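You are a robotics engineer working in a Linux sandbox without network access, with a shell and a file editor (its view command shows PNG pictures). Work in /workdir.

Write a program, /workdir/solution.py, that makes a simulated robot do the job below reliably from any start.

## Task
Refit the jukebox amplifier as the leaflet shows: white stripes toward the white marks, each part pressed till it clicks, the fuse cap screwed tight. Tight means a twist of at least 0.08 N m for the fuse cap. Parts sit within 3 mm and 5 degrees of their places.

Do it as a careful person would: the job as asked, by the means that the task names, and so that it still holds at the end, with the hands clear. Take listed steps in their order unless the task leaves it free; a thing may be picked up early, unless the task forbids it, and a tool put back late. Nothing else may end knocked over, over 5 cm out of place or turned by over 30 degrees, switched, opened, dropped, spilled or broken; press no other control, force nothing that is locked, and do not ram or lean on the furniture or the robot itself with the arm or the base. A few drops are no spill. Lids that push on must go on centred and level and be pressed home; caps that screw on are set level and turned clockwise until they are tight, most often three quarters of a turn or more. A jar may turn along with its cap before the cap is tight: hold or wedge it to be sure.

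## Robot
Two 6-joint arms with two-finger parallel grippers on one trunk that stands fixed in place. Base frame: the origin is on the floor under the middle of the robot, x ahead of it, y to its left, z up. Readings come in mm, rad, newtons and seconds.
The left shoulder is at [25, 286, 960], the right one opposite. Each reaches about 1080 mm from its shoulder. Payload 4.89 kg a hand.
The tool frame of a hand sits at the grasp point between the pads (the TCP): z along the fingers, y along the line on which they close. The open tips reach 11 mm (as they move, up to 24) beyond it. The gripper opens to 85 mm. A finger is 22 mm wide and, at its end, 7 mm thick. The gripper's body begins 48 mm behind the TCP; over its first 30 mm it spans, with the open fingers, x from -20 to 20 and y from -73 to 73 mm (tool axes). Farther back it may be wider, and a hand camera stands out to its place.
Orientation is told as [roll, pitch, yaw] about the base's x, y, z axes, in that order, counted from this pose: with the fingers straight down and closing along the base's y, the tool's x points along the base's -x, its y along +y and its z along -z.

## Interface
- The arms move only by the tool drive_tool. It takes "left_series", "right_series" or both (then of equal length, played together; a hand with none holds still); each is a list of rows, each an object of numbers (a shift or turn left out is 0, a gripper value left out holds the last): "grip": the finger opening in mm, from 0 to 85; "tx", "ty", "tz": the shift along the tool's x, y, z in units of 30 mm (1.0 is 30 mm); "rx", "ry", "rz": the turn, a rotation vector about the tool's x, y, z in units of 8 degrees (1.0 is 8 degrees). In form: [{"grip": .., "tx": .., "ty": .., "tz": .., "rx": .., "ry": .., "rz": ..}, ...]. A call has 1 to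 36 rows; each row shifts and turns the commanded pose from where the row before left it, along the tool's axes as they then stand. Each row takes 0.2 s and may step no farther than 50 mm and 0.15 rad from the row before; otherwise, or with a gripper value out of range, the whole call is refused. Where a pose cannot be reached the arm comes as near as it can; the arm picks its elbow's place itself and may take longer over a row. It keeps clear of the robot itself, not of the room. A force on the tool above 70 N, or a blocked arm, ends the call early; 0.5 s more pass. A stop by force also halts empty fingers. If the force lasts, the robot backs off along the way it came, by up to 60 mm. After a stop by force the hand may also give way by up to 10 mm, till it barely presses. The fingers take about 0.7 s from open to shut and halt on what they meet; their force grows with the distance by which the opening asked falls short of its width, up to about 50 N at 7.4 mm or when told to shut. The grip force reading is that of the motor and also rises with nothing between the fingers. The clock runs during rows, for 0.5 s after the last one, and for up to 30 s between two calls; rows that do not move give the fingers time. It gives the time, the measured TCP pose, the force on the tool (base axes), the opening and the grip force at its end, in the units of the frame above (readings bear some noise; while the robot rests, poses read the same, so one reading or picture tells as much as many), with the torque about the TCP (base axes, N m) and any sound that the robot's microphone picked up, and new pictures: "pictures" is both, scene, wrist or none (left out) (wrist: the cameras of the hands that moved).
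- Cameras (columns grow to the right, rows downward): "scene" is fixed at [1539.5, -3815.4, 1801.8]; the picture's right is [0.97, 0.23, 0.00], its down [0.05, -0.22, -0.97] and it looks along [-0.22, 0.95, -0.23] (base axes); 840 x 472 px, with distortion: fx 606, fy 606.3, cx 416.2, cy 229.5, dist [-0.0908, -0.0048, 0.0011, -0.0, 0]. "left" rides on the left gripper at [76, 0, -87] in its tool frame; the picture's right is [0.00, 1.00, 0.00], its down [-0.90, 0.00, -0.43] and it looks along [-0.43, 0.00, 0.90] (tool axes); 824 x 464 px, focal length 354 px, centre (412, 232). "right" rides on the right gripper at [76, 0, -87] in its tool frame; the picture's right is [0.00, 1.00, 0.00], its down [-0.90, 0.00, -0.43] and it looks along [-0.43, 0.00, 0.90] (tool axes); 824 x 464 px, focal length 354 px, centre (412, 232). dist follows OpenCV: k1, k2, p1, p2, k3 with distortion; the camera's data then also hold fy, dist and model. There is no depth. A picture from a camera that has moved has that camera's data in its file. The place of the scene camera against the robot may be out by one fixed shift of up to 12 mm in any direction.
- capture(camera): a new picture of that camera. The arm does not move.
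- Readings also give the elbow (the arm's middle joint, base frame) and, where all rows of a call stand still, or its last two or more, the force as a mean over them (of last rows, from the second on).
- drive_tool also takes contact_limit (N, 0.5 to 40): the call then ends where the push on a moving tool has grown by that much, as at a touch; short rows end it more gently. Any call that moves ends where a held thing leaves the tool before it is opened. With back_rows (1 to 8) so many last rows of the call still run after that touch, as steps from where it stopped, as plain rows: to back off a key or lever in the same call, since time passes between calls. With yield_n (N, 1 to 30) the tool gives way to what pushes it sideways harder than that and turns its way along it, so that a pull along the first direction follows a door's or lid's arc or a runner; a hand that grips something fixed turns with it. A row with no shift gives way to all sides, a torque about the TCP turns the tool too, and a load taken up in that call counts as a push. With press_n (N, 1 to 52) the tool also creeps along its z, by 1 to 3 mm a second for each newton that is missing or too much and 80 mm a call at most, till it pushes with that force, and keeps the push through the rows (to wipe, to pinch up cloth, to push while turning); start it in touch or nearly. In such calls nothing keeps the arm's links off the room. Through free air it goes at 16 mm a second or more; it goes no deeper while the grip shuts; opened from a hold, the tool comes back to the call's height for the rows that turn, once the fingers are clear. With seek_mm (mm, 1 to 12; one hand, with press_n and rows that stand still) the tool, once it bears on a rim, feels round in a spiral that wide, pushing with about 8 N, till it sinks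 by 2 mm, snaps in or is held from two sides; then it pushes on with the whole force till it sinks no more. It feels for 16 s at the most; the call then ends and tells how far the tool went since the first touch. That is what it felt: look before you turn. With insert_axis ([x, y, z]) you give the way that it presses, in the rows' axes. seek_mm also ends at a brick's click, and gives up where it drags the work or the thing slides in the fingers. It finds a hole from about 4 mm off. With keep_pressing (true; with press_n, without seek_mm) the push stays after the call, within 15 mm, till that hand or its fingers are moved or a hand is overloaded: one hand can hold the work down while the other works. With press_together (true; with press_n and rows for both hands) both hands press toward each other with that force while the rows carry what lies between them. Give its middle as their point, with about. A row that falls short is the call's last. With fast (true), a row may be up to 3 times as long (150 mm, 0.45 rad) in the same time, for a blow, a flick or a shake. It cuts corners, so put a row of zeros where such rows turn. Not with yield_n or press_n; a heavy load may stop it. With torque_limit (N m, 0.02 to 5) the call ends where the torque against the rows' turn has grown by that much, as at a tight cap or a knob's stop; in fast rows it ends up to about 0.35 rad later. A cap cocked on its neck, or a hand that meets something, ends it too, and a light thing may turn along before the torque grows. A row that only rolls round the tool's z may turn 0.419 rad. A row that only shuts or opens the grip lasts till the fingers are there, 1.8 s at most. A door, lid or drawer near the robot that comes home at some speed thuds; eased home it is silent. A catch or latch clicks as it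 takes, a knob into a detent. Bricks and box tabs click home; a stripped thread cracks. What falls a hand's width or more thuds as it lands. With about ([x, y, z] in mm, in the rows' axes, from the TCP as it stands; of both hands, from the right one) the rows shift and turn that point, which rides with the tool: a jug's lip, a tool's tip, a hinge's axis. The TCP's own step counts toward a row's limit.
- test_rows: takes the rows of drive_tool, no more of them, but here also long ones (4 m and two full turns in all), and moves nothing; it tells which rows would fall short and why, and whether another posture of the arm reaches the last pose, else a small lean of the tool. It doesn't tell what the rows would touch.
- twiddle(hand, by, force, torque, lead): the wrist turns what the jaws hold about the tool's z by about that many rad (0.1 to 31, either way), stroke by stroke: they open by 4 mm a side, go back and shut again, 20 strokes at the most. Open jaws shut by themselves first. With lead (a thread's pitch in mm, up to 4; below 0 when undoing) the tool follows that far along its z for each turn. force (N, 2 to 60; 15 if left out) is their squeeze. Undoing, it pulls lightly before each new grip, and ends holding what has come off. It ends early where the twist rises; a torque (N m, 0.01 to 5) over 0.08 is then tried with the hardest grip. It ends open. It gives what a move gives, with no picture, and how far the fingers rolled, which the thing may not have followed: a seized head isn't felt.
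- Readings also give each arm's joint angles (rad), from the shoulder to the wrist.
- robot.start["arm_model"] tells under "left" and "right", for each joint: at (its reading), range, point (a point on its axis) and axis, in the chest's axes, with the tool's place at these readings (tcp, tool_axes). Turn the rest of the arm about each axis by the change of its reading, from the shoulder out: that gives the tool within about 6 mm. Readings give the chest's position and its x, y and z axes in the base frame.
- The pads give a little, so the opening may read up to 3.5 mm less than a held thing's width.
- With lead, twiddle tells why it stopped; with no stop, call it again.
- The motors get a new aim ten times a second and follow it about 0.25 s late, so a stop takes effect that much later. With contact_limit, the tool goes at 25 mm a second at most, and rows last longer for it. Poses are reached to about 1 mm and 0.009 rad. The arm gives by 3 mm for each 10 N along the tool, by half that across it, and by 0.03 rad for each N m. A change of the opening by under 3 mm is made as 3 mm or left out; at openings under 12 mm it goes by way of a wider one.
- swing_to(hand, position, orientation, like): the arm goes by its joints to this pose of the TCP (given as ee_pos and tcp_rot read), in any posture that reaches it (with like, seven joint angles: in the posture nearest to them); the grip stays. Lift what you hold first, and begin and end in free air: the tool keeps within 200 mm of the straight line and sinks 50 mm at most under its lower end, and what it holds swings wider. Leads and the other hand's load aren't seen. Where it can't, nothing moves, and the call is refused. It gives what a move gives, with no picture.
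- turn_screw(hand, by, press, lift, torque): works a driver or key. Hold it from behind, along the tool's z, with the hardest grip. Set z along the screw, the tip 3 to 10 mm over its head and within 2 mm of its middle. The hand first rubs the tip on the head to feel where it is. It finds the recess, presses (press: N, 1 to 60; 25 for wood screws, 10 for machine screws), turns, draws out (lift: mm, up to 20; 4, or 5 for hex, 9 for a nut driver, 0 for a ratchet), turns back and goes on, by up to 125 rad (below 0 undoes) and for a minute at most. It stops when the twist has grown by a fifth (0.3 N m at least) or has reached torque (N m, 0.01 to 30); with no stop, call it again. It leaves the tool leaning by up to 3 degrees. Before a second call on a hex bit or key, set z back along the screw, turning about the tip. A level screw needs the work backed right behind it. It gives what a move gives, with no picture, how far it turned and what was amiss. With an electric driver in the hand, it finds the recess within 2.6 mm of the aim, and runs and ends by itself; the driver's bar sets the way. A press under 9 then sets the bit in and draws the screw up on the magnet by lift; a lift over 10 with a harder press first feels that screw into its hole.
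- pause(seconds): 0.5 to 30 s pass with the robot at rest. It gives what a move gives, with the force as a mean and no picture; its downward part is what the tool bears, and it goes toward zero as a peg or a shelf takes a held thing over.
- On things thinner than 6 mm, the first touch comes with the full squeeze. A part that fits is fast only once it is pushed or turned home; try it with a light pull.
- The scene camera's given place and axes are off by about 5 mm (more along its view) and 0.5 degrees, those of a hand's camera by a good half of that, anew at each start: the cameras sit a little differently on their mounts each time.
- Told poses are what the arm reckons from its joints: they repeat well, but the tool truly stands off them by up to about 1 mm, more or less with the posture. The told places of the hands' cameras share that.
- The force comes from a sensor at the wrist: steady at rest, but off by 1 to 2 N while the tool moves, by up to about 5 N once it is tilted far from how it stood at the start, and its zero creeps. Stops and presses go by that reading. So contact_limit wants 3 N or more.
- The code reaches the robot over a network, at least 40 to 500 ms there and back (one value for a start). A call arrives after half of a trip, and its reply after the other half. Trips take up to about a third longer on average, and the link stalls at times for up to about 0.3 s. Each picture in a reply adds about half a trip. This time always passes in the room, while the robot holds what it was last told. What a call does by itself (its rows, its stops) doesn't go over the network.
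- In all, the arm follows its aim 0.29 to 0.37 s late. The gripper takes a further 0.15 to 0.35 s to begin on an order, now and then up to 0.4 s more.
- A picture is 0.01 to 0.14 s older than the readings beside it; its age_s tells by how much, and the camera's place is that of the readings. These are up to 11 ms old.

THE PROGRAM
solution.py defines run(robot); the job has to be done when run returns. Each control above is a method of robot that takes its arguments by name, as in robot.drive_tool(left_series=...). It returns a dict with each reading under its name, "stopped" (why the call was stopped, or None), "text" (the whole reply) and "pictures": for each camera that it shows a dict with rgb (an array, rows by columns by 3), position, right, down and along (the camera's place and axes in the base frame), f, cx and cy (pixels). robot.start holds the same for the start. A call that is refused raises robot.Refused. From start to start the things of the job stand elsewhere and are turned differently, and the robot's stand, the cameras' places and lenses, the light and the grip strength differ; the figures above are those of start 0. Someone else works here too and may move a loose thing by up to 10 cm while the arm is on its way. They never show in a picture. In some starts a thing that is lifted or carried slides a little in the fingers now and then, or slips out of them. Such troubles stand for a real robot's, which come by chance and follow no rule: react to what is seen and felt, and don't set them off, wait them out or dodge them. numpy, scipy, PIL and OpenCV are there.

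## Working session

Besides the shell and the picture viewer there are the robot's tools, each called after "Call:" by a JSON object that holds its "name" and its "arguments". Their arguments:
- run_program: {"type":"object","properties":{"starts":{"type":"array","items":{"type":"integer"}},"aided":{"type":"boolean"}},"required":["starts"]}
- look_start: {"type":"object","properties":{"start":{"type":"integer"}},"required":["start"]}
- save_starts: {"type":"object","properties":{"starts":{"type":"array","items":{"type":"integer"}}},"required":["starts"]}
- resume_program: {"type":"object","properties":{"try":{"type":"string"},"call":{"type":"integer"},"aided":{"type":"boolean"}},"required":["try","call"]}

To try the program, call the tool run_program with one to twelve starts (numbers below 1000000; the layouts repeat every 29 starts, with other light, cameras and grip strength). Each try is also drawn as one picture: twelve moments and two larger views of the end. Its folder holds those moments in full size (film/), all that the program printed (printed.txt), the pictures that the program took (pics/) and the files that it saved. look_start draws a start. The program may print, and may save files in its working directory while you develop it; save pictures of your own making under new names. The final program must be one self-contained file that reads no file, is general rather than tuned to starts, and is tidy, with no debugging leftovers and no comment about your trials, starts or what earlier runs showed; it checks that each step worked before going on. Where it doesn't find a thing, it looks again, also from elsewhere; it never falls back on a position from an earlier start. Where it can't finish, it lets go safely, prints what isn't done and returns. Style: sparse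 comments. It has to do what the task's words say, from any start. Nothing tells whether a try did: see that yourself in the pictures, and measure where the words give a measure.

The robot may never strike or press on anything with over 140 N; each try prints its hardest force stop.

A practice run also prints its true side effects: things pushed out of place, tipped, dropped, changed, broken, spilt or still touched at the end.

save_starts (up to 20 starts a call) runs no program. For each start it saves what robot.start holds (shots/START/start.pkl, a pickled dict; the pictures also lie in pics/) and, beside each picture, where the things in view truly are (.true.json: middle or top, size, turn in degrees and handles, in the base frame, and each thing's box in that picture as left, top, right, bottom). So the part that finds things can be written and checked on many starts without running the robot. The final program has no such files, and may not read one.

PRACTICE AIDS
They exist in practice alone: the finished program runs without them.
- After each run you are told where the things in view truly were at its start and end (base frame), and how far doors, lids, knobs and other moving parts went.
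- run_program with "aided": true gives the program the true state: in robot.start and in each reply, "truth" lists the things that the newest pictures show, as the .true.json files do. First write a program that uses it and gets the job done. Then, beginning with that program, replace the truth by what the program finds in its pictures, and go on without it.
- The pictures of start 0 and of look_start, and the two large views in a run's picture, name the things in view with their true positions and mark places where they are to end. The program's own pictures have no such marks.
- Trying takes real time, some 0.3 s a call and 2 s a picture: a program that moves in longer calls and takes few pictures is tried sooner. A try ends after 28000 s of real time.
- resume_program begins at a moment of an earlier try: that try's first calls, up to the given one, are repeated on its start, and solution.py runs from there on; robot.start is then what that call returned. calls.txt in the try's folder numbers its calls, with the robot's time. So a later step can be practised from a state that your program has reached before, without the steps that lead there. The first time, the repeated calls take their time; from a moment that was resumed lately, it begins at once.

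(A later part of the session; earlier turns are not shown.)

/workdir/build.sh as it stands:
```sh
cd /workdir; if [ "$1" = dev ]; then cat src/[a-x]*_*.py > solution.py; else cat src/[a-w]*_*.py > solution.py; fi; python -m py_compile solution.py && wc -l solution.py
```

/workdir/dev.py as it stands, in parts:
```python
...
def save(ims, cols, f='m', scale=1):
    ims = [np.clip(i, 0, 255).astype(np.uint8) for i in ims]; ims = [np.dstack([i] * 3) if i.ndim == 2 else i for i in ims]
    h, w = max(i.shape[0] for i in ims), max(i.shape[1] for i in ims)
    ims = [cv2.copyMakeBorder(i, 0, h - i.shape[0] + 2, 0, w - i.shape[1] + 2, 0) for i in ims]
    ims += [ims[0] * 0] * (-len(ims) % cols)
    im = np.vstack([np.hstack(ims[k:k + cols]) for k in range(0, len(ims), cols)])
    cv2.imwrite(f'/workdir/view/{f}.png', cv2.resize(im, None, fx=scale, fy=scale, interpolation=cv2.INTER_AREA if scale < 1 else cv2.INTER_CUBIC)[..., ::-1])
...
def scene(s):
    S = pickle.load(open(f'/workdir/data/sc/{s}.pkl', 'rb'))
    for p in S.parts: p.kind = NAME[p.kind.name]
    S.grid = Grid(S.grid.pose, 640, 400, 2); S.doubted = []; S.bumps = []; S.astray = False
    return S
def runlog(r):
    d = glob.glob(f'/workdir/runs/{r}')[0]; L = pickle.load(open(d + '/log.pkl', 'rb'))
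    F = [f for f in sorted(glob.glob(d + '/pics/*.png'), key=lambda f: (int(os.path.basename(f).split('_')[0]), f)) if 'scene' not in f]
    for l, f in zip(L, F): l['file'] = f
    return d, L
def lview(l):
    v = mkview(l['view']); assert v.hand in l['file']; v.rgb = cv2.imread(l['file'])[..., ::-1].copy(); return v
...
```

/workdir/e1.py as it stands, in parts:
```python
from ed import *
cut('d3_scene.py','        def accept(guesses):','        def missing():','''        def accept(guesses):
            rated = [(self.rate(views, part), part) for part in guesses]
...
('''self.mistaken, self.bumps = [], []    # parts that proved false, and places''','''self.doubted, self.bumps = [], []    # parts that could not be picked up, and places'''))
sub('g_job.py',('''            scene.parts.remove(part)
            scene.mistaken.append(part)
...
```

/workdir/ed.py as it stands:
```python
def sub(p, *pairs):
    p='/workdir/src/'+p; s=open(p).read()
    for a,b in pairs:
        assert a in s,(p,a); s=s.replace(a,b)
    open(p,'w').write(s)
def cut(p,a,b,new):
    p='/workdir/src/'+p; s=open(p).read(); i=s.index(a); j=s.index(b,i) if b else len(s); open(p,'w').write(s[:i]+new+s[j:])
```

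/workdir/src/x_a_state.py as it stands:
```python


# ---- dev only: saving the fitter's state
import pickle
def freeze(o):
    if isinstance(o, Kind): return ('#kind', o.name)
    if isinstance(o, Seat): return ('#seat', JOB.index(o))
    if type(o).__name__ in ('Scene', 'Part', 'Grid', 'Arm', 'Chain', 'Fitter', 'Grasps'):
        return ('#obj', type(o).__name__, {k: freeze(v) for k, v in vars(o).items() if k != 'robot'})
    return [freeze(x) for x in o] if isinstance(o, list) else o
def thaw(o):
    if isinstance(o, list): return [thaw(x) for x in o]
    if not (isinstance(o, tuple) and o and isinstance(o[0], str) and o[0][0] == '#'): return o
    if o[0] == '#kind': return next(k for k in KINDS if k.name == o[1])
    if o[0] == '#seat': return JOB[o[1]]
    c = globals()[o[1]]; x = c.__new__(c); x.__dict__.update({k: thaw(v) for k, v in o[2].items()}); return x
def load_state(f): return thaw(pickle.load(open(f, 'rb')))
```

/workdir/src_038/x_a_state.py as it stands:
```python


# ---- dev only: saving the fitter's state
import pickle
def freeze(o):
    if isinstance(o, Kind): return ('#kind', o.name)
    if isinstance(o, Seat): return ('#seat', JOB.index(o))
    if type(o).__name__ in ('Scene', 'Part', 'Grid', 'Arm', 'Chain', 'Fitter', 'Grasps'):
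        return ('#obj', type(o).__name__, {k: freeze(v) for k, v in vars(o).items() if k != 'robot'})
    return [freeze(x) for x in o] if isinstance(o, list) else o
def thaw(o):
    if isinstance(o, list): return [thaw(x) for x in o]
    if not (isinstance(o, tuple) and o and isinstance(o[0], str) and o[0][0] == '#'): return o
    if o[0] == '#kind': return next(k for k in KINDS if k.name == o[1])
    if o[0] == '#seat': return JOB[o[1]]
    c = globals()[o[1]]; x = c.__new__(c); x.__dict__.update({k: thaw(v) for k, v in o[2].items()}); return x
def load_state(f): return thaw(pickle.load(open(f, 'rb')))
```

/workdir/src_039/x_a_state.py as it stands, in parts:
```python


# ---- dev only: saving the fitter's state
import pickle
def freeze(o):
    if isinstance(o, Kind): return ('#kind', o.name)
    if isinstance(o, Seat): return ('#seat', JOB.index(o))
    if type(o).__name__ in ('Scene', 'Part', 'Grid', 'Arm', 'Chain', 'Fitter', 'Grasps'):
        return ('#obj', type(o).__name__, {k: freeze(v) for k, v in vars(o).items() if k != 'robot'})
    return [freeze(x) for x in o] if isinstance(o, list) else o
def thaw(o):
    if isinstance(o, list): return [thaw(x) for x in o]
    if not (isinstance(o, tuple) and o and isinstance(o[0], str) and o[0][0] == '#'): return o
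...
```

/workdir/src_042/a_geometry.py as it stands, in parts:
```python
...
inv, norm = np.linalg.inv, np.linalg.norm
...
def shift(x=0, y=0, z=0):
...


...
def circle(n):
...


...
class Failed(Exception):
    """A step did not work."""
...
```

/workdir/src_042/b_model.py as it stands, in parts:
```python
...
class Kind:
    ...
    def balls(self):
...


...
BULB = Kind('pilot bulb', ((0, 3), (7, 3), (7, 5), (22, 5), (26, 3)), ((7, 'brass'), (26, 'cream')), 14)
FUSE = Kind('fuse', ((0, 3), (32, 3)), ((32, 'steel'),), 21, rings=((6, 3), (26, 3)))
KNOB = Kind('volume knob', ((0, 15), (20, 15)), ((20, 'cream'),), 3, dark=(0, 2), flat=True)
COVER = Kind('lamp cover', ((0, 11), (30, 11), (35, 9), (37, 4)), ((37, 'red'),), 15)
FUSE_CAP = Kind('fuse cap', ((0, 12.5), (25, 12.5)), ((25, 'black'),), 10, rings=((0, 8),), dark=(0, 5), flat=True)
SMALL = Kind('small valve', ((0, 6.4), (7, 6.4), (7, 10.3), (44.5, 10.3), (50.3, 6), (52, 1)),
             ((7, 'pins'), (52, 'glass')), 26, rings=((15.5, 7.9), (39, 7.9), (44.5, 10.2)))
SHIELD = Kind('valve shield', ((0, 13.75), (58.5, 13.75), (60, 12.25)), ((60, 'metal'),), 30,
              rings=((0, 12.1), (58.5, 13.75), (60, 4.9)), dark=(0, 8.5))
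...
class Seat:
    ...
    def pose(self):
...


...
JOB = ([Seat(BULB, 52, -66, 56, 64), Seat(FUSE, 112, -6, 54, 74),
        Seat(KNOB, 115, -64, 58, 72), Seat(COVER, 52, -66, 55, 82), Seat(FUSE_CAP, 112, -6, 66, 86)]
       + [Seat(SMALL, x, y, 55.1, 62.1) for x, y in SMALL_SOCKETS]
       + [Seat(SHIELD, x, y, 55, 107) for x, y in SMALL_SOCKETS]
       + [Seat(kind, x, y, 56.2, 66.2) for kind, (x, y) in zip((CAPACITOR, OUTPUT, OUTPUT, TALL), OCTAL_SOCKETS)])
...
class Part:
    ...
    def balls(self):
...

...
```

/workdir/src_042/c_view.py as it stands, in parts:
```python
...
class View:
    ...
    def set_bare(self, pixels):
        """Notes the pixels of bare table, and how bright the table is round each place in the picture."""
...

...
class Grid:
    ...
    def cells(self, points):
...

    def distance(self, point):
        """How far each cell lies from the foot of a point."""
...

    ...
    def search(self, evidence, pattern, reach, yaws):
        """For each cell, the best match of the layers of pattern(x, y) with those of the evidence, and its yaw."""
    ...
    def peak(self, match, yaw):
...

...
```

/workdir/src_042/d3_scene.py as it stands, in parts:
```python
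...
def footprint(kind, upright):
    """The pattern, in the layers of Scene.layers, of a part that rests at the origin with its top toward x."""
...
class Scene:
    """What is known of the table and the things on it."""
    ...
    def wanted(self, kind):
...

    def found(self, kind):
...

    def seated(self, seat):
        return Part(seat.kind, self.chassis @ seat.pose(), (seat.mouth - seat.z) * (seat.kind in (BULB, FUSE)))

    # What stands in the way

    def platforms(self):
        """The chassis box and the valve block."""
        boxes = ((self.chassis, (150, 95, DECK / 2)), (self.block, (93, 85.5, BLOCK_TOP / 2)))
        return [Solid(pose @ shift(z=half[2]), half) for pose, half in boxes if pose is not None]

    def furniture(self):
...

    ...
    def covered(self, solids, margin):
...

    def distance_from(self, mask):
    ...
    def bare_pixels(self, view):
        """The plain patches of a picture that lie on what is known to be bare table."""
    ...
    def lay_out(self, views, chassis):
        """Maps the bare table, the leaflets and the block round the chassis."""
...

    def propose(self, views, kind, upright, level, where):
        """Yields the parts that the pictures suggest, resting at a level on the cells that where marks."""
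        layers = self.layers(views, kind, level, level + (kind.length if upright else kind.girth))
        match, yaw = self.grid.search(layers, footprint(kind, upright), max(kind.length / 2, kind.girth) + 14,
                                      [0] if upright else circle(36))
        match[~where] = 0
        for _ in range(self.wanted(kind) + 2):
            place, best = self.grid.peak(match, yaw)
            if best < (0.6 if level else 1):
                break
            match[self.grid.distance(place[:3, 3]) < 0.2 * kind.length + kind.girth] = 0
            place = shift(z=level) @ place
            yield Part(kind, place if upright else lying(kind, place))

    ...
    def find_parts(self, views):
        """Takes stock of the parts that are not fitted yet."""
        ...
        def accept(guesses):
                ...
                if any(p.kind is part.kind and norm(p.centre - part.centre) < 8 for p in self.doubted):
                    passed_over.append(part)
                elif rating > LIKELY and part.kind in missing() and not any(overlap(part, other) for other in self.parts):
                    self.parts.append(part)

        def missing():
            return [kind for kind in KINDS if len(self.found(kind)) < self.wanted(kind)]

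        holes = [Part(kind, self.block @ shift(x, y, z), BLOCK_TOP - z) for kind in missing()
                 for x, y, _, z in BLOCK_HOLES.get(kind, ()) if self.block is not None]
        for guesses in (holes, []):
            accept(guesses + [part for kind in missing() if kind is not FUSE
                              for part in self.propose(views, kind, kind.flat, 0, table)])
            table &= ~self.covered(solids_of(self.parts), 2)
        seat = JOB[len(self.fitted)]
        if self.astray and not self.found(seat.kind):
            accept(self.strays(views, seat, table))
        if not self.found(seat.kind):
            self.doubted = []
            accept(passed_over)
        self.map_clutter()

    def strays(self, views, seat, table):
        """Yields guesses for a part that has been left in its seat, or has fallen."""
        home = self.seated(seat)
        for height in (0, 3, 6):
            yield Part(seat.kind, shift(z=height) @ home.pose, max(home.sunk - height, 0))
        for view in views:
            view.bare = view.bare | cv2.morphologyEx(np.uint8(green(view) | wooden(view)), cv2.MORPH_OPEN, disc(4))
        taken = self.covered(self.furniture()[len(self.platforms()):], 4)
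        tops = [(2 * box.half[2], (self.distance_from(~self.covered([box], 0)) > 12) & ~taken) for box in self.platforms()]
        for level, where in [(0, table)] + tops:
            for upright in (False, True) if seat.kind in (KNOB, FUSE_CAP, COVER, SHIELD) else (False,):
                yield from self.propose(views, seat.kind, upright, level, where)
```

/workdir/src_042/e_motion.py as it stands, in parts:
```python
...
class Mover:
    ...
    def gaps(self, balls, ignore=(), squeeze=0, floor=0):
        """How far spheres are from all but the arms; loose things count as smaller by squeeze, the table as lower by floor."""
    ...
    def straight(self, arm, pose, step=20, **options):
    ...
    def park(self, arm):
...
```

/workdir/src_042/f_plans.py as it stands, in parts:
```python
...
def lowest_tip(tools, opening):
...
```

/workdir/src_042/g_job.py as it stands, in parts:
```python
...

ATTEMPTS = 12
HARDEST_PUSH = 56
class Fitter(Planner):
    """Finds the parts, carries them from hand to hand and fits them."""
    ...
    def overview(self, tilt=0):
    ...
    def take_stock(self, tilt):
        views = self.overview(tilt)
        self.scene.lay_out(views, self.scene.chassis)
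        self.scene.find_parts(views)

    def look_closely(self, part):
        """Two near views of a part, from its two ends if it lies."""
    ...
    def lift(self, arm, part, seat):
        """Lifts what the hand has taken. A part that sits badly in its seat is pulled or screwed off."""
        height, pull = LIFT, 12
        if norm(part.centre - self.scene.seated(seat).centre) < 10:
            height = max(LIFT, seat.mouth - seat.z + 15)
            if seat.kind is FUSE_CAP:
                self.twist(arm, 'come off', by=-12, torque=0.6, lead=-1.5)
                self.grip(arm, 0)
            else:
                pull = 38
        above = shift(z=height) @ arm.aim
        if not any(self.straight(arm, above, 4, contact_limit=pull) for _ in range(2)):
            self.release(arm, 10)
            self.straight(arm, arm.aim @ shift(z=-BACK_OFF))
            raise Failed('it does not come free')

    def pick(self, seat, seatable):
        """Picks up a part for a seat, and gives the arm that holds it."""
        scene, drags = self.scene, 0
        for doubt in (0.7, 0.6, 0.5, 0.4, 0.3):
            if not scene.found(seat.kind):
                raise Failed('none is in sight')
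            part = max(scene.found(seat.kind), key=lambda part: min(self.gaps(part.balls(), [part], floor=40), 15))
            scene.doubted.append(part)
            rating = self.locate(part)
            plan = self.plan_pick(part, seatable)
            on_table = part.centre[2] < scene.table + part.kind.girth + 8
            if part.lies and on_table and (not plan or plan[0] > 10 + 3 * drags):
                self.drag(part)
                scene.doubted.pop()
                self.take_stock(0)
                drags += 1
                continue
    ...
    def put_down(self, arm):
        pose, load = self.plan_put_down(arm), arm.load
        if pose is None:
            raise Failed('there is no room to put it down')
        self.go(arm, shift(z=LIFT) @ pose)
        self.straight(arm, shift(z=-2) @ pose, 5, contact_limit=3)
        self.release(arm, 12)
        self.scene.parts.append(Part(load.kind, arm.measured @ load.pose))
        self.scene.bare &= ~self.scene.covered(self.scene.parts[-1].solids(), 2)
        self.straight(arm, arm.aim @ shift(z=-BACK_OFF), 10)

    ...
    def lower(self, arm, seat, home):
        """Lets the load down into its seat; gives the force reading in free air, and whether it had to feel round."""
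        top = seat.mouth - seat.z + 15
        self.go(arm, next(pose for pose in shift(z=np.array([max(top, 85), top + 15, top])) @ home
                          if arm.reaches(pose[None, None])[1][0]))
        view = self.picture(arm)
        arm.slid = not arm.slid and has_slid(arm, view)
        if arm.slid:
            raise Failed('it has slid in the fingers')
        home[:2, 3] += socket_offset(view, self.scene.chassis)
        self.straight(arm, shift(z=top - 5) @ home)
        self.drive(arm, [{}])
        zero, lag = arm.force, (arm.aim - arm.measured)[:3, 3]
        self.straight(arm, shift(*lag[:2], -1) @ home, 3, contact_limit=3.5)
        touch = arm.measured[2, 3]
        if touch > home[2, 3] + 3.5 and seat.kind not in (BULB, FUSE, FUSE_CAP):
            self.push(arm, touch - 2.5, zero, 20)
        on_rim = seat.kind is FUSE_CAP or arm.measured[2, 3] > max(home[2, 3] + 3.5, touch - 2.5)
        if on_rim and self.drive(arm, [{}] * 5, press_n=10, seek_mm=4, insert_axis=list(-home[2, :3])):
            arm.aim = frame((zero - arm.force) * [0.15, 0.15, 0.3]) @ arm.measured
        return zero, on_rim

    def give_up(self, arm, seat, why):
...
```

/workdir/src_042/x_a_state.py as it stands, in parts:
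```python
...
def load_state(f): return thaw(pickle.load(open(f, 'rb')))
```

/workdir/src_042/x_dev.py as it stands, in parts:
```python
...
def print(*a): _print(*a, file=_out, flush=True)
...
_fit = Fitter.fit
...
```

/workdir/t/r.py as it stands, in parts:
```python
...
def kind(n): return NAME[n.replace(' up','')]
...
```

View /workdir/view/m.png

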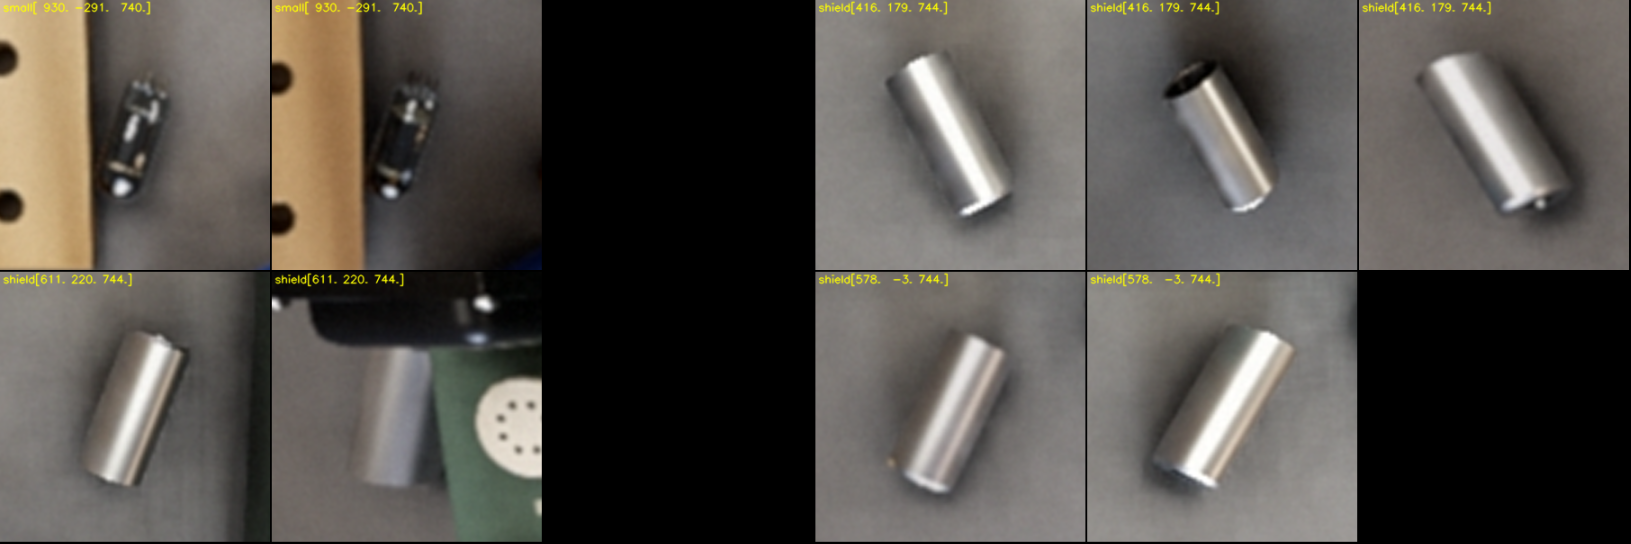

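```bash
cd /workdir && cat > t/r4.py <<'E'
from dev import *
d,L=runlog('042_start58')
f=load_state(d+'/state_0387_fit.pkl')[0]; S=f.scene
T={(t['name'],tuple(t['centre'])):t for l in L if 394<=l['n']<=409 for t in l['truth']}
rate=Scene.rate
def r(self,views,part,sides=()):
    c0=part.centre; x=rate(self,views,part,sides)
    t=min(T.values(),key=lambda t:norm(t['centre']-part.centre))
    if part.kind in(SMALL,SHIELD): print('  ',part.kind.name,'%.2f'%x,t['name'],round(norm(t['centre']-c0)),round(norm(t['centre']-part.centre)))
    return x
Scene.rate=r
for a,b in ((394,409),(418,430),(436,448)):
    V=[lview(l) for l in L if a<=l['n']<=b]
    S.lay_out(V,S.chassis); S.find_parts(V); print([p.kind.name for p in S.parts])
E
./py t/r4.py
```

```text
   small valve 0.10 valve block 28 28
   small valve 0.14 small valve 64 61
   small valve 0.08 small valve 64 67
   small valve 0.28 output valve 23 24
   small valve 0.42 output valve 17 16
   small valve 0.18 valve shield 17 15
   valve shield 0.41 valve shield 2 0
   valve shield 0.38 valve shield 8 8
   valve shield 0.53 valve shield 3 1
   valve shield 0.24 valve shield 19 18
   valve shield 0.18 valve shield 23 23
   small valve 0.18 valve shield 17 15
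   small valve 0.29 small valve 83 83
   small valve 0.27 volume knob 72 72
   small valve 0.01 small valve 55 54
   small valve 0.01 small valve 56 58
   small valve 0.01 small valve 56 57
   small valve 0.18 valve shield 17 15
   small valve 0.29 small valve 83 83
   small valve 0.30 volume knob 72 72
   small valve 0.02 fuse cap 32 33
   small valve 0.01 fuse cap 38 39
   small valve 0.03 amplifier chassis 95 96
   small valve 0.02 small valve 90 91
   small valve 0.06 output valve 74 73
   small valve 0.02 valve block 92 91
['capacitor', 'tall valve', 'output valve', 'output valve', 'valve shield', 'valve shield', 'valve shield']
   small valve 0.08 valve block 28 28
   small valve 0.12 small valve 64 60
   small valve 0.12 small valve 65 68
   small valve 0.28 output valve 28 28
   small valve 0.25 small valve 84 85
   small valve 0.41 output valve 9 9
   valve shield 0.46 valve shield 4 6
   valve shield 0.42 valve shield 4 4
   valve shield 0.36 valve shield 3 4
   valve shield 0.19 valve shield 25 25
   valve shield 0.18 valve shield 24 23
   small valve 0.25 small valve 84 85
   small valve 0.22 volume knob 73 72
   small valve 0.21 valve shield 19 19
   small valve 0.01 small valve 55 56
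   small valve 0.01 small valve 56 56
   small valve 0.01 small valve 56 55
   small valve 0.25 small valve 84 85
   small valve 0.42 small valve 1 3
   small valve 0.24 valve shield 73 72
   small valve 0.02 fuse cap 32 34
   small valve 0.02 volume knob 39 40
   small valve 0.03 volume knob 24 26
   small valve 0.02 small valve 85 85
   small valve 0.03 output valve 77 77
   small valve 0.01 valve block 68 69
['capacitor', 'output valve', 'output valve', 'tall valve', 'valve shield', 'valve shield', 'valve shield', 'small valve']
   small valve 0.11 valve block 28 30
   small valve 0.14 small valve 64 61
   small valve 0.12 small valve 64 66
   small valve 0.29 valve shield 19 18
   small valve 0.47 output valve 18 15
   small valve 0.24 valve shield 22 18
   valve shield 0.49 valve shield 2 1
   valve shield 0.59 valve shield 4 2
   valve shield 0.59 valve shield 1 1
   valve shield 0.18 valve shield 25 24
   valve shield 0.22 valve shield 27 23
   small valve 0.29 valve shield 19 18
   small valve 0.24 valve shield 22 18
   small valve 0.19 valve shield 18 16
   small valve 0.04 small valve 55 54
   small valve 0.05 small valve 56 52
   small valve 0.03 small valve 56 54
   small valve 0.29 valve shield 19 18
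   small valve 0.24 valve shield 22 18
   small valve 0.19 valve shield 18 16
   small valve 0.06 lamp cover 29 30
   small valve 0.03 lamp cover 44 43
   small valve 0.07 fuse cap 32 33
   small valve 0.03 valve block 72 73
   small valve 0.05 output valve 80 83
   small valve 0.03 small valve 90 89
['capacitor', 'output valve', 'tall valve', 'valve shield', 'valve shield', 'output valve', 'valve shield']
```

```bash
cd /workdir && cat > t/r5.py <<'E'
from dev import *
d,L=runlog('042_start58')
f=load_state(d+'/state_0387_fit.pkl')[0]; S=f.scene
c=np.array([930,-291,740.]); ims=[]
for a,b in ((394,409),(418,430),(436,448),(454,470),(476,488),(494,509)):
    V=[lview(l) for l in L if a<=l['n']<=b]
    S.lay_out(V,S.chassis)
    for v in V: v.set_bare(S.bare_pixels(v))
    table=(S.distance_from(S.top) < 20) & ~S.bare & ~S.covered(S.furniture(), 4)
    layers=S.layers(V,SMALL,0,SMALL.girth)
    match,yaw=S.grid.search(layers,footprint(SMALL,False),40,circle(36)); m0=match.copy(); match[~table]=0
    out=[]
    for k in range(14):
        place,best=S.grid.peak(match,yaw); match[S.grid.distance(place[:3,3])<20]=0; out.append('%.2f%s'%(best,'*'*bool(norm((place[:3,3]-c)[:2])<10)))
    j,i=np.int32(S.grid.cells(c)); print(' '.join(out),'at true',m0[i-2:i+3,j-2:j+3].max(),table[i,j])
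    cut=lambda x:cv2.resize(np.float32(x[i-35:i+35,j-35:j+35]),None,fx=3,fy=3,interpolation=0)
    ims+=[cut(table)*255,cut(layers[0])*255,cut(np.hypot(layers[1],layers[2]))*255,cut(layers[4])*255,cut(m0)*100]
save(ims,10,scale=0.75)
E
./py t/r5.py
```

```text
1.59 1.47 1.45 1.45 1.42 1.37 1.35 1.33 1.33 1.32 1.32 1.29 1.29 1.28 at true 1.2779632 True
1.70 1.43 1.43 1.40 1.39 1.36 1.34 1.34* 1.33 1.31 1.28 1.28 1.28 1.27 at true 1.3365998 True
1.61 1.56 1.51 1.50 1.43 1.37* 1.33 1.32 1.31 1.30 1.27 1.22 1.22 1.20 at true 1.3740346 True
1.56 1.49 1.45 1.42 1.41 1.41 1.38 1.36 1.34 1.30 1.30 1.29 1.29 1.29 at true 1.2749968 True
1.66 1.48 1.42 1.40 1.38 1.35 1.34 1.33 1.32* 1.31 1.31 1.28 1.28 1.28 at true 1.3187916 True
1.58 1.58 1.49 1.48 1.39* 1.38 1.34 1.33 1.33 1.25 1.24 1.21 1.21 1.21 at true 1.3882225 True
```

View /workdir/view/m.png

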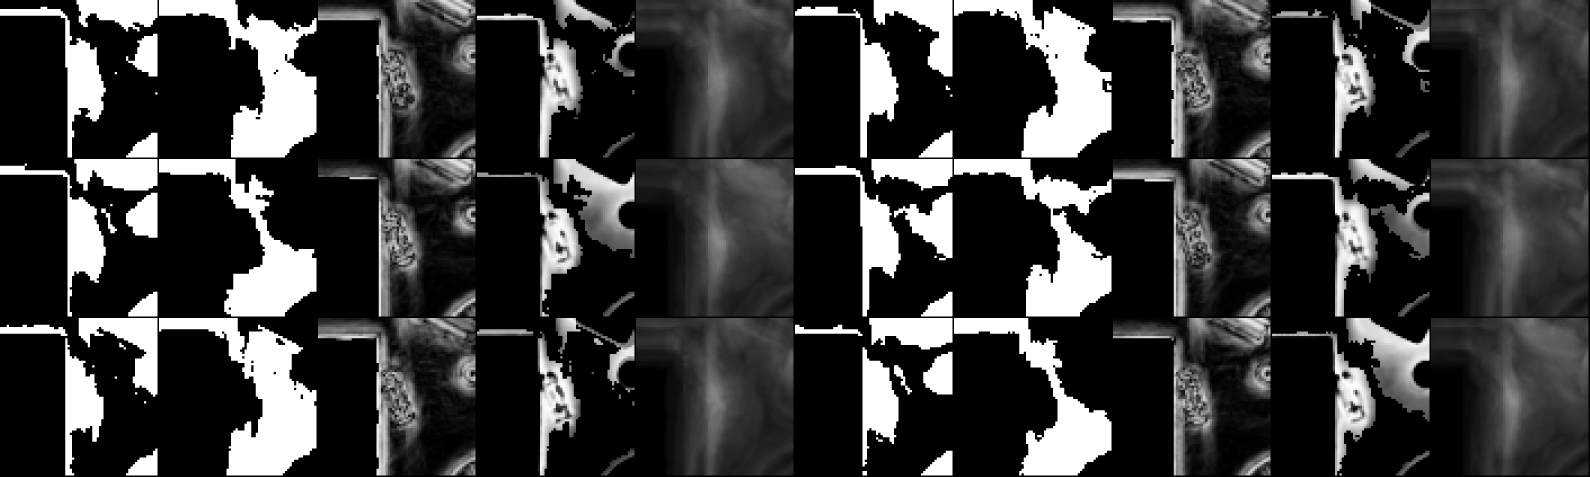

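```bash
cd /workdir && cat > e2.py <<'E'
from ed import *
sub('d3_scene.py',
('''    def seated(self, seat):
        return Part(seat.kind, self.chassis @ seat.pose(), (seat.mouth - seat.z) * (seat.kind in (BULB, FUSE)))
''','''    def seated(self, seat):
        return Part(seat.kind, self.chassis @ seat.pose(), (seat.mouth - seat.z) * (seat.kind in (BULB, FUSE)))

    def next_seat(self):
        return JOB[len(self.fitted)]

    def in_seat(self, part):
        return norm(part.centre - self.seated(self.next_seat()).centre) < 10
'''),
('def propose(self, views, kind, upright, level, where):','def propose(self, views, kind, upright, level, where, spare=2):'),
('range(self.wanted(kind) + 2)','range(self.wanted(kind) + spare)'),
('''        holes = [Part(kind, self.block''','''        home = self.seated(self.next_seat())
        if self.astray:
            accept(Part(home.kind, shift(z=z) @ home.pose, max(home.sunk - z, 0)) for z in (0, 3, 6))
        holes = [Part(kind, self.block'''),
('''        seat = JOB[len(self.fitted)]
        if self.astray and not self.found(seat.kind):
            accept(self.strays(views, seat, table))
        if not self.found(seat.kind):
''','''        if not self.found(home.kind) and home.kind is not FUSE:
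            accept(self.propose(views, home.kind, home.kind.flat, 0, table, 24))
        if not self.found(home.kind) and self.astray:
            accept(self.strays(views, home.kind, table))
        if not self.found(home.kind):
'''),
('''    def strays(self, views, seat, table):
        """Yields guesses for a part that has been left in its seat, or has fallen."""
        home = self.seated(seat)
        for height in (0, 3, 6):
            yield Part(seat.kind, shift(z=height) @ home.pose, max(home.sunk - height, 0))
''','''    def strays(self, views, kind, table):
        """Yields guesses for a part that has fallen."""
'''),
('''if seat.kind in (KNOB, FUSE_CAP, COVER, SHIELD) else (False,):
                yield from self.propose(views, seat.kind, upright, level, where)''','''if kind in (KNOB, FUSE_CAP, COVER, SHIELD) else (False,):
                yield from self.propose(views, kind, upright, level, where, 4)'''))
sub('g_job.py',
('ATTEMPTS = 12','ATTEMPTS = 15'),
('''        views = self.overview(tilt)
        self.scene.lay_out(views, self.scene.chassis)
        self.scene.find_parts(views)
''','''        scene, views = self.scene, self.overview(tilt)
        scene.lay_out(views, scene.chassis)
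        if scene.astray:
            views += self.look_closely(scene.seated(scene.next_seat()))
        scene.find_parts(views)
'''),
('if norm(part.centre - self.scene.seated(seat).centre) < 10:','if self.scene.in_seat(part):'),
('''            part = max(scene.found(seat.kind), key=lambda part: min(self.gaps(part.balls(), [part], floor=40), 15))
''','''            part = max(scene.found(seat.kind),
                       key=lambda part: (scene.in_seat(part), min(self.gaps(part.balls(), [part], floor=40), 15)))
'''),
('''        self.straight(arm, shift(z=-2) @ pose, 5, contact_limit=3)
''','''        spare = lowest_tip(pose, np.array(arm.held_width)) - self.scene.table
        self.straight(arm, shift(z=-np.clip(spare - 1, 2, 30)) @ pose, 3, contact_limit=3)
'''),
('''        self.straight(arm, shift(z=top - 5) @ home)
''','''        if not self.straight(arm, shift(z=top - 5) @ home, contact_limit=10):
            self.give_up(arm, seat, 'something stands in its place')
'''))
E
python e2.py && sed -n '/def find_parts/,$p' src/d3_scene.py
```

```text
    def find_parts(self, views):
        """Takes stock of the parts that are not fitted yet."""
        for view in views:
            view.set_bare(self.bare_pixels(view))
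        table = (self.distance_from(self.top) < 20) & ~self.bare & ~self.covered(self.furniture(), 4)
        self.parts, passed_over = [], []

        def accept(guesses):
            rated = [(self.rate(views, part), part) for part in guesses]
            for rating, part in sorted(rated, key=lambda r: -r[0] * (r[1].kind.length * r[1].kind.girth) ** 0.25):
                if any(p.kind is part.kind and norm(p.centre - part.centre) < 8 for p in self.doubted):
                    passed_over.append(part)
                elif rating > LIKELY and part.kind in missing() and not any(overlap(part, other) for other in self.parts):
                    self.parts.append(part)

        def missing():
            return [kind for kind in KINDS if len(self.found(kind)) < self.wanted(kind)]

        home = self.seated(self.next_seat())
        if self.astray:
            accept(Part(home.kind, shift(z=z) @ home.pose, max(home.sunk - z, 0)) for z in (0, 3, 6))
        holes = [Part(kind, self.block @ shift(x, y, z), BLOCK_TOP - z) for kind in missing()
                 for x, y, _, z in BLOCK_HOLES.get(kind, ()) if self.block is not None]
        for guesses in (holes, []):
            accept(guesses + [part for kind in missing() if kind is not FUSE
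                              for part in self.propose(views, kind, kind.flat, 0, table)])
            table &= ~self.covered(solids_of(self.parts), 2)
        if not self.found(home.kind) and home.kind is not FUSE:
            accept(self.propose(views, home.kind, home.kind.flat, 0, table, 24))
        if not self.found(home.kind) and self.astray:
            accept(self.strays(views, home.kind, table))
        if not self.found(home.kind):
            self.doubted = []
            accept(passed_over)
        self.map_clutter()

    def strays(self, views, kind, table):
        """Yields guesses for a part that has fallen."""
        for view in views:
            view.bare = view.bare | cv2.morphologyEx(np.uint8(green(view) | wooden(view)), cv2.MORPH_OPEN, disc(4))
        taken = self.covered(self.furniture()[len(self.platforms()):], 4)
        tops = [(2 * box.half[2], (self.distance_from(~self.covered([box], 0)) > 12) & ~taken) for box in self.platforms()]
        for level, where in [(0, table)] + tops:
            for upright in (False, True) if kind in (KNOB, FUSE_CAP, COVER, SHIELD) else (False,):
                yield from self.propose(views, kind, upright, level, where, 4)
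```

```bash
cd /workdir && python - <<'E'
from ed import *
sub('g_job.py',('np.array([max(top, 85), top + 15, top])','np.array([100, top + 15, top])'))
E
cat > t/r6.py <<'E'
from dev import *
for r in ('042_start58','042_start54','042_start60','042_start62','042_start46','039_start56','039_start45'):
    d,L=runlog(r); out=[]
    states=sorted(glob.glob(d+'/state_*_fit.pkl'))
    for k,st in enumerate(states):
        S=load_state(st)[0].scene; n=int(st.split('_')[-2]); S.doubted=[]
        ls=[l for l in L if l['seat'] in (k,k-1) and l['tag'][-1:] and l['tag'][-1] in ('follow_chassis','height_of','stripe_error') and not l['loads'] and (l['seat']<k or l['tag'][-1]=='follow_chassis')]
        ls=[l for l in ls if l['seat']==k][:2] if any(l['seat']==k for l in ls) else ls[-2:]
        if not ls: continue
        V=[lview(l) for l in ls]
        for v in V: v.set_bare(S.bare_pixels(v))
        h=S.seated(JOB[k])
        out.append('%s@%d %.2f'%(h.kind.name[-6:],ls[0]['n'],max(S.rate(V,Part(h.kind,shift(z=z)@h.pose,max(h.sunk-z,0))) for z in (0,3,6))))
    print(r,out)
E
./py t/r6.py
```

```text
042_start58 ['e knob@125 0.04', ' cover@178 0.09', 'se cap@282 0.47', ' valve@293 0.00', ' valve@391 0.05', 'shield@515 0.00', 'shield@638 0.00', 'shield@703 0.00', 'acitor@726 0.04', ' valve@841 0.08', ' valve@905 0.04', ' valve@962 0.00']
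042_start54 ['e knob@117 0.04', 'se cap@251 0.55', ' valve@259 0.00', ' valve@326 0.08', ' valve@389 0.06', 'shield@389 0.00', 'shield@717 0.00', 'acitor@717 0.04', ' valve@835 0.10', ' valve@998 0.46', ' valve@1009 0.00']
042_start60 ['t bulb@158 0.58', 'fuse@244 0.47', 'e knob@250 0.04', 'se cap@376 0.59', ' valve@380 0.00', ' valve@875 0.41', ' valve@1096 0.08']
042_start62 ['fuse@121 0.00', 'e knob@126 0.05', ' cover@164 0.03', 'se cap@258 0.00', ' valve@263 0.10', ' valve@622 0.07', ' valve@688 0.05', ' valve@844 0.37']
042_start46 ['e knob@126 0.04', 'se cap@261 0.59', ' valve@265 0.00', ' valve@629 0.08', ' valve@685 0.05', ' valve@748 0.00']
039_start56 ['e knob@194 0.06', ' cover@233 0.03', ' valve@340 0.00', 'acitor@716 0.04', ' valve@797 0.07', ' valve@857 0.06', ' valve@916 0.00']
039_start45 ['e knob@120 0.05', ' valve@249 0.00', ' valve@709 0.09', ' valve@767 0.07', ' valve@823 0.00']
```

```bash
cd /workdir && ls runs/042_start60/*.pkl | tail -5; echo /workdir/runs/042_start60/state_0755_fit.pkl > resume.txt; echo 1 > count.txt; bash build.sh dev
```

```text
runs/042_start60/state_0638_fit.pkl
runs/042_start60/state_0694_fit.pkl
runs/042_start60/state_0755_fit.pkl
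runs/042_start60/state_0873_go.pkl
runs/042_start60/state_1092_fit.pkl
2298 solution.py
```

Call:
{"name": "resume_program", "arguments": {"try": "042_start60", "call": 755, "aided": true}}

```text
start 60: the program ran to its end; ended at 2101 s after 111 calls; force stops 0; side effects: none; picture: runs/043_start60/film.png
truly, at the start (base frame, mm): amplifier chassis middle [764.0, 165.0, 787.0], turned -44.0 degrees; cartridge fuse middle [828.0, -159.0, 750.0], turned -45.0 degrees; small valve middle [884.0, -3.0, 740.0], turned -38.0 degrees; valve shield middle [418.0, 135.0, 744.0], turned 32.0 degrees; small valve middle [870.0, -289.0, 740.0], turned -115.0 degrees; valve shield middle [502.0, 258.0, 744.0], turned -47.0 degrees; small valve middle [645.0, -57.0, 740.0], turned -132.0 degrees; valve shield middle [346.0, 223.0, 744.0], turned 13.0 degrees; capacitor middle [1035.0, -18.0, 747.0], turned 63.0 degrees; tall valve middle [957.0, -325.0, 753.0], turned 68.0 degrees; output valve middle [790.0, -273.0, 746.0], turned -44.0 degrees; output valve middle [750.0, -89.0, 746.0], turned 103.0 degrees; fuse cap middle [588.0, 4.0, 742.0], turned 124.0 degrees; pilot bulb middle [969.0, 23.0, 735.0], turned 119.0 degrees; lamp cover middle [551.0, 140.0, 741.0], turned -57.0 degrees; volume knob middle [470.0, 56.0, 740.0], turned -31.0 degrees
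truly, at the end (base frame, mm): amplifier chassis middle [764.0, 165.0, 787.0], turned -44.0 degrees; valve shield middle [712.0, 126.0, 815.0], turned -114.0 degrees; valve shield middle [633.0, 202.0, 815.0], turned 96.0 degrees; valve shield middle [673.0, 164.0, 815.0], turned 151.0 degrees; capacitor middle [812.0, 214.0, 825.0], turned -42.0 degrees; tall valve middle [957.0, -325.0, 753.0], turned 68.0 degrees; output valve middle [790.0, -273.0, 746.0], turned -44.0 degrees; output valve middle [739.0, 189.0, 830.0], turned -43.0 degrees; fuse cap middle [840.0, 83.0, 809.0], turned 179.0 degrees; lamp cover middle [756.0, 81.0, 804.0], turned -52.0 degrees; volume knob middle [802.0, 39.0, 798.0], turned -14.0 degrees
fitted 13
```

```bash
cd /workdir && cut -c1-190 runs/043_start60/trace.txt; diff -rq src src_042
```

```text
 locate #756-763 1s 0.56 err [ 1.   0.8 -1.5] tilt 91/91 yaw -167/103.0
 plan_pick #764-763 5s c 0.7 left p90 s41 w30 play 16
    still 0.52 err [ 1.   0.8 -1.5] tilt 91/91 yaw -167/103.0
 hold #775-775 0s left w 29.7 foot [-41.2  -0.   12.8] axis [57.3  0.  -0. ]
    fit_held 0.74 moved [-0.8  0.  -1.7] err [ 0.1 -0.4  0.7] tilt 47/47 yaw -90/9.0
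  hold #788-788 0s right w 29.9 foot [-7.9 -0.  82. ] axis [  8.    0.  -56.7]
 hand_over #777-790 1s 
    fit_held 0.65 moved [-0.3  0.1  0.8] err [ 0.1  1.  -0.2] tilt 41/41 yaw -113/-10.0
    stripe 2.9
 inspect #791-806 2s right w 29.7 foot [-8.5  0.1 82.8] axis [  8.4  -0.  -56.7]
 hand_over #807-806 1s 
    fit_held 0.76 moved [ 0.3  0.  -0.8] err [-0.3  0.4  0.5] tilt 84/84 yaw 8/27.0
  hold #814-814 0s left w 29.7 foot [-40.8   0.   12.7] axis [57.3 -0.  -0.2]
 hand_over #807-816 1s 
    fit_held 0.62 moved [-0.1  0.1  1.5] err [ 0.6 -0.3 -0.6] tilt 47/45 yaw -10/60.0
  hold #825-825 0s right w 29.9 foot [-9.7  0.  83. ] axis [  8.   -0.  -56.7]
 hand_over #817-827 1s 
    fit_held 0.68 moved [1.5 0.2 0.7] err [0.2 0.3 0.7] tilt 32/32 yaw 28/120.0
    stripe -2.8
 inspect #828-846 2s right w 29.9 foot [-8.5  0.5 83.7] axis [  8.4  -0.4 -56.7]
    sockets [0.4 0.8] err [0.4 0.4 0.2] tilt 0/1 yaw -134/-43.0
   #851 r {'contact_limit': 3.5} z 871.7 F [-0.5, -0.3, -0.5] w 29.9   stopped in row 9 (right hand): the force on the tool changed by as much as was asked; the commanded pose now lies on th
 lower #847-851 0s z 0.5 F [-0.5 -0.3 -0.5]
   #854 r {} z 870.4 F [-4.8, -4.1, 21.3] w 29.9 snap  None
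 push #852-857 0s z -0.8 F [-2.1 -0.8  5.6]
    stripe 0.6
    stripe 2.1
  stripe_error #860-865 1s 1.4 err [-0.4  0.4  1.2] tilt 0/0 yaw -44/-43.0
 line_up #860-865 1s 
fit #756-865 15s ===== output valve
cpu 17 clock 2100.7
Files src/d3_scene.py and src_042/d3_scene.py differ
Files src/g_job.py and src_042/g_job.py differ
```

```bash
cd /workdir && cat exp.sh && cat > exp/seatleft.py <<'E'

_lu = Fitter.line_up; _once = []
def line_up(self, *a):
    if not _once:
        _once.append(1); self.park(a[0]); raise Failed('forced')
    return _lu(self, *a)
Fitter.line_up = line_up
E
bash exp.sh seatleft
```

```text
cd /workdir; cat src/[a-x]*_*.py exp/base.py exp/$1.py > solution.py; python -m py_compile solution.py
```

Call:
{"name": "resume_program", "arguments": {"try": "042_start60", "call": 755, "aided": true}}

```text
start 60: the program ran to its end; ended at 2326 s after 204 calls; force stops 0; side effects: none; picture: runs/044_start60/film.png
truly, at the start (base frame, mm): amplifier chassis middle [764.0, 165.0, 787.0], turned -44.0 degrees; cartridge fuse middle [828.0, -159.0, 750.0], turned -45.0 degrees; small valve middle [884.0, -3.0, 740.0], turned -38.0 degrees; valve shield middle [418.0, 135.0, 744.0], turned 32.0 degrees; small valve middle [870.0, -289.0, 740.0], turned -115.0 degrees; valve shield middle [502.0, 258.0, 744.0], turned -47.0 degrees; small valve middle [645.0, -57.0, 740.0], turned -132.0 degrees; valve shield middle [346.0, 223.0, 744.0], turned 13.0 degrees; capacitor middle [1035.0, -18.0, 747.0], turned 63.0 degrees; tall valve middle [957.0, -325.0, 753.0], turned 68.0 degrees; output valve middle [790.0, -273.0, 746.0], turned -44.0 degrees; output valve middle [750.0, -89.0, 746.0], turned 103.0 degrees; fuse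 cap middle [588.0, 4.0, 742.0], turned 124.0 degrees; pilot bulb middle [969.0, 23.0, 735.0], turned 119.0 degrees; lamp cover middle [551.0, 140.0, 741.0], turned -57.0 degrees; volume knob middle [470.0, 56.0, 740.0], turned -31.0 degrees
truly, at the end (base frame, mm): amplifier chassis middle [764.0, 165.0, 787.0], turned -44.0 degrees; small valve middle [712.0, 126.0, 811.0], turned -51.0 degrees; valve shield middle [712.0, 126.0, 815.0], turned -114.0 degrees; valve shield middle [633.0, 202.0, 815.0], turned 96.0 degrees; small valve middle [633.0, 202.0, 811.0], turned -105.0 degrees; valve shield middle [673.0, 164.0, 815.0], turned 151.0 degrees; capacitor middle [812.0, 214.0, 825.0], turned -42.0 degrees; tall valve middle [957.0, -325.0, 753.0], turned 68.0 degrees; output valve middle [790.0, -273.0, 746.0], turned -44.0 degrees; output valve middle [739.0, 189.0, 830.0], turned -45.0 degrees; fuse cap middle [840.0, 83.0, 809.0], turned 179.0 degrees; lamp cover middle [756.0, 81.0, 804.0], turned -52.0 degrees; volume knob middle [802.0, 39.0, 798.0], turned -14.0 degrees
fitted 13
```

```bash
cd /workdir && cut -c1-150 runs/044_start60/trace.txt | tail -32
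```

```text
    stripe -5.8
 inspect #824-838 2s right w 29.7 foot [-11.5  -0.   85.2] axis [ 10.2   0.1 -56.4]
    sockets [0.6 0.5] err [-0.3  0.6  1. ] tilt 0/1 yaw -134/-44.0
   #843 r {'contact_limit': 3.5} z 876.8 F [-1.1, 0.5, 0.2] w 29.7   stopped in row 8 (right hand): the force on the tool changed by as much as was as
  push #844-849 0s z -1.7 F [-0.6  0.8  7.4]
   #850 r {'press_n': 10, 'seek_mm': 4} z 876.3 F [-2.8, 6.9, 7.6] w 29.7  [1.2, -1.3, -0.4] None
 lower #839-850 0s z 3.3 F [-2.8  6.9  7.6]
   #852 r {} z 874.9 F [-11.4, 8.6, 20.0] w 29.7 snap  None
 push #851-855 0s z 1.9 F [-1.2  6.9  5.6]
 follow_chassis #858-864 0s [763.7 165.1 731. ] -44.0 true [([764.0, 165.0, 787.0], -44.0)]
output valve: forced
 follow_chassis #869-875 0s [763.7 165.1 731. ] -44.0 true [([764.0, 165.0, 787.0], -44.0)]
 take_stock #876-904 11s table 731.0, 3 parts []
 locate #905-908 0s 0.42 err [0.4 1.1 1.5] tilt 1/0 yaw -134/-46.0
 plan_pick #909-908 1s c 0.1 left p0 s55 w30 play 16
    still 0.49 err [0.4 1.1 1.5] tilt 1/0 yaw -134/-46.0
 hold #913-913 0s left w 29.9 foot [ 0.4  0.  79.3] axis [ -0.2  -0.  -57.3]
   #914 l {'contact_limit': 38} z 902.6 F [1.0, 0.8, -0.9] w 29.9 pop  None
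    fit_held 0.63 moved [-1.4 -0.1  0.8] err [-0.8  1.4  0.9] tilt 48/49 yaw 123/-142.0
    stripe 2.1
 inspect #915-934 2s left w 29.9 foot [-0.3 -0.1 80.1] axis [ -1.1   0.  -57.3]
    sockets [ 0.4 -0.3] err [-0.8 -0.7  1. ] tilt 0/0 yaw -134/-45.0
   #939 l {'contact_limit': 3.5} z 868.2 F [0.3, 0.2, 0.3] w 29.9    the force on the tool changed by as much as 
 lower #935-939 0s z 0.9 F [0.3 0.2 0.3]
   #942 l {} z 866.9 F [-5.8, 2.1, 28.9] w 29.9 snap  None
 push #940-945 0s z -0.4 F [2.2 1.3 6.4]
    stripe -0.9
    stripe 0.1
  stripe_error #948-955 0s -0.4 err [-0.4  0.4  1.2] tilt 0/0 yaw -44/-45.0
 line_up #948-955 0s 
fit #756-955 34s ===== output valve
cpu 35 clock 2326.2
```

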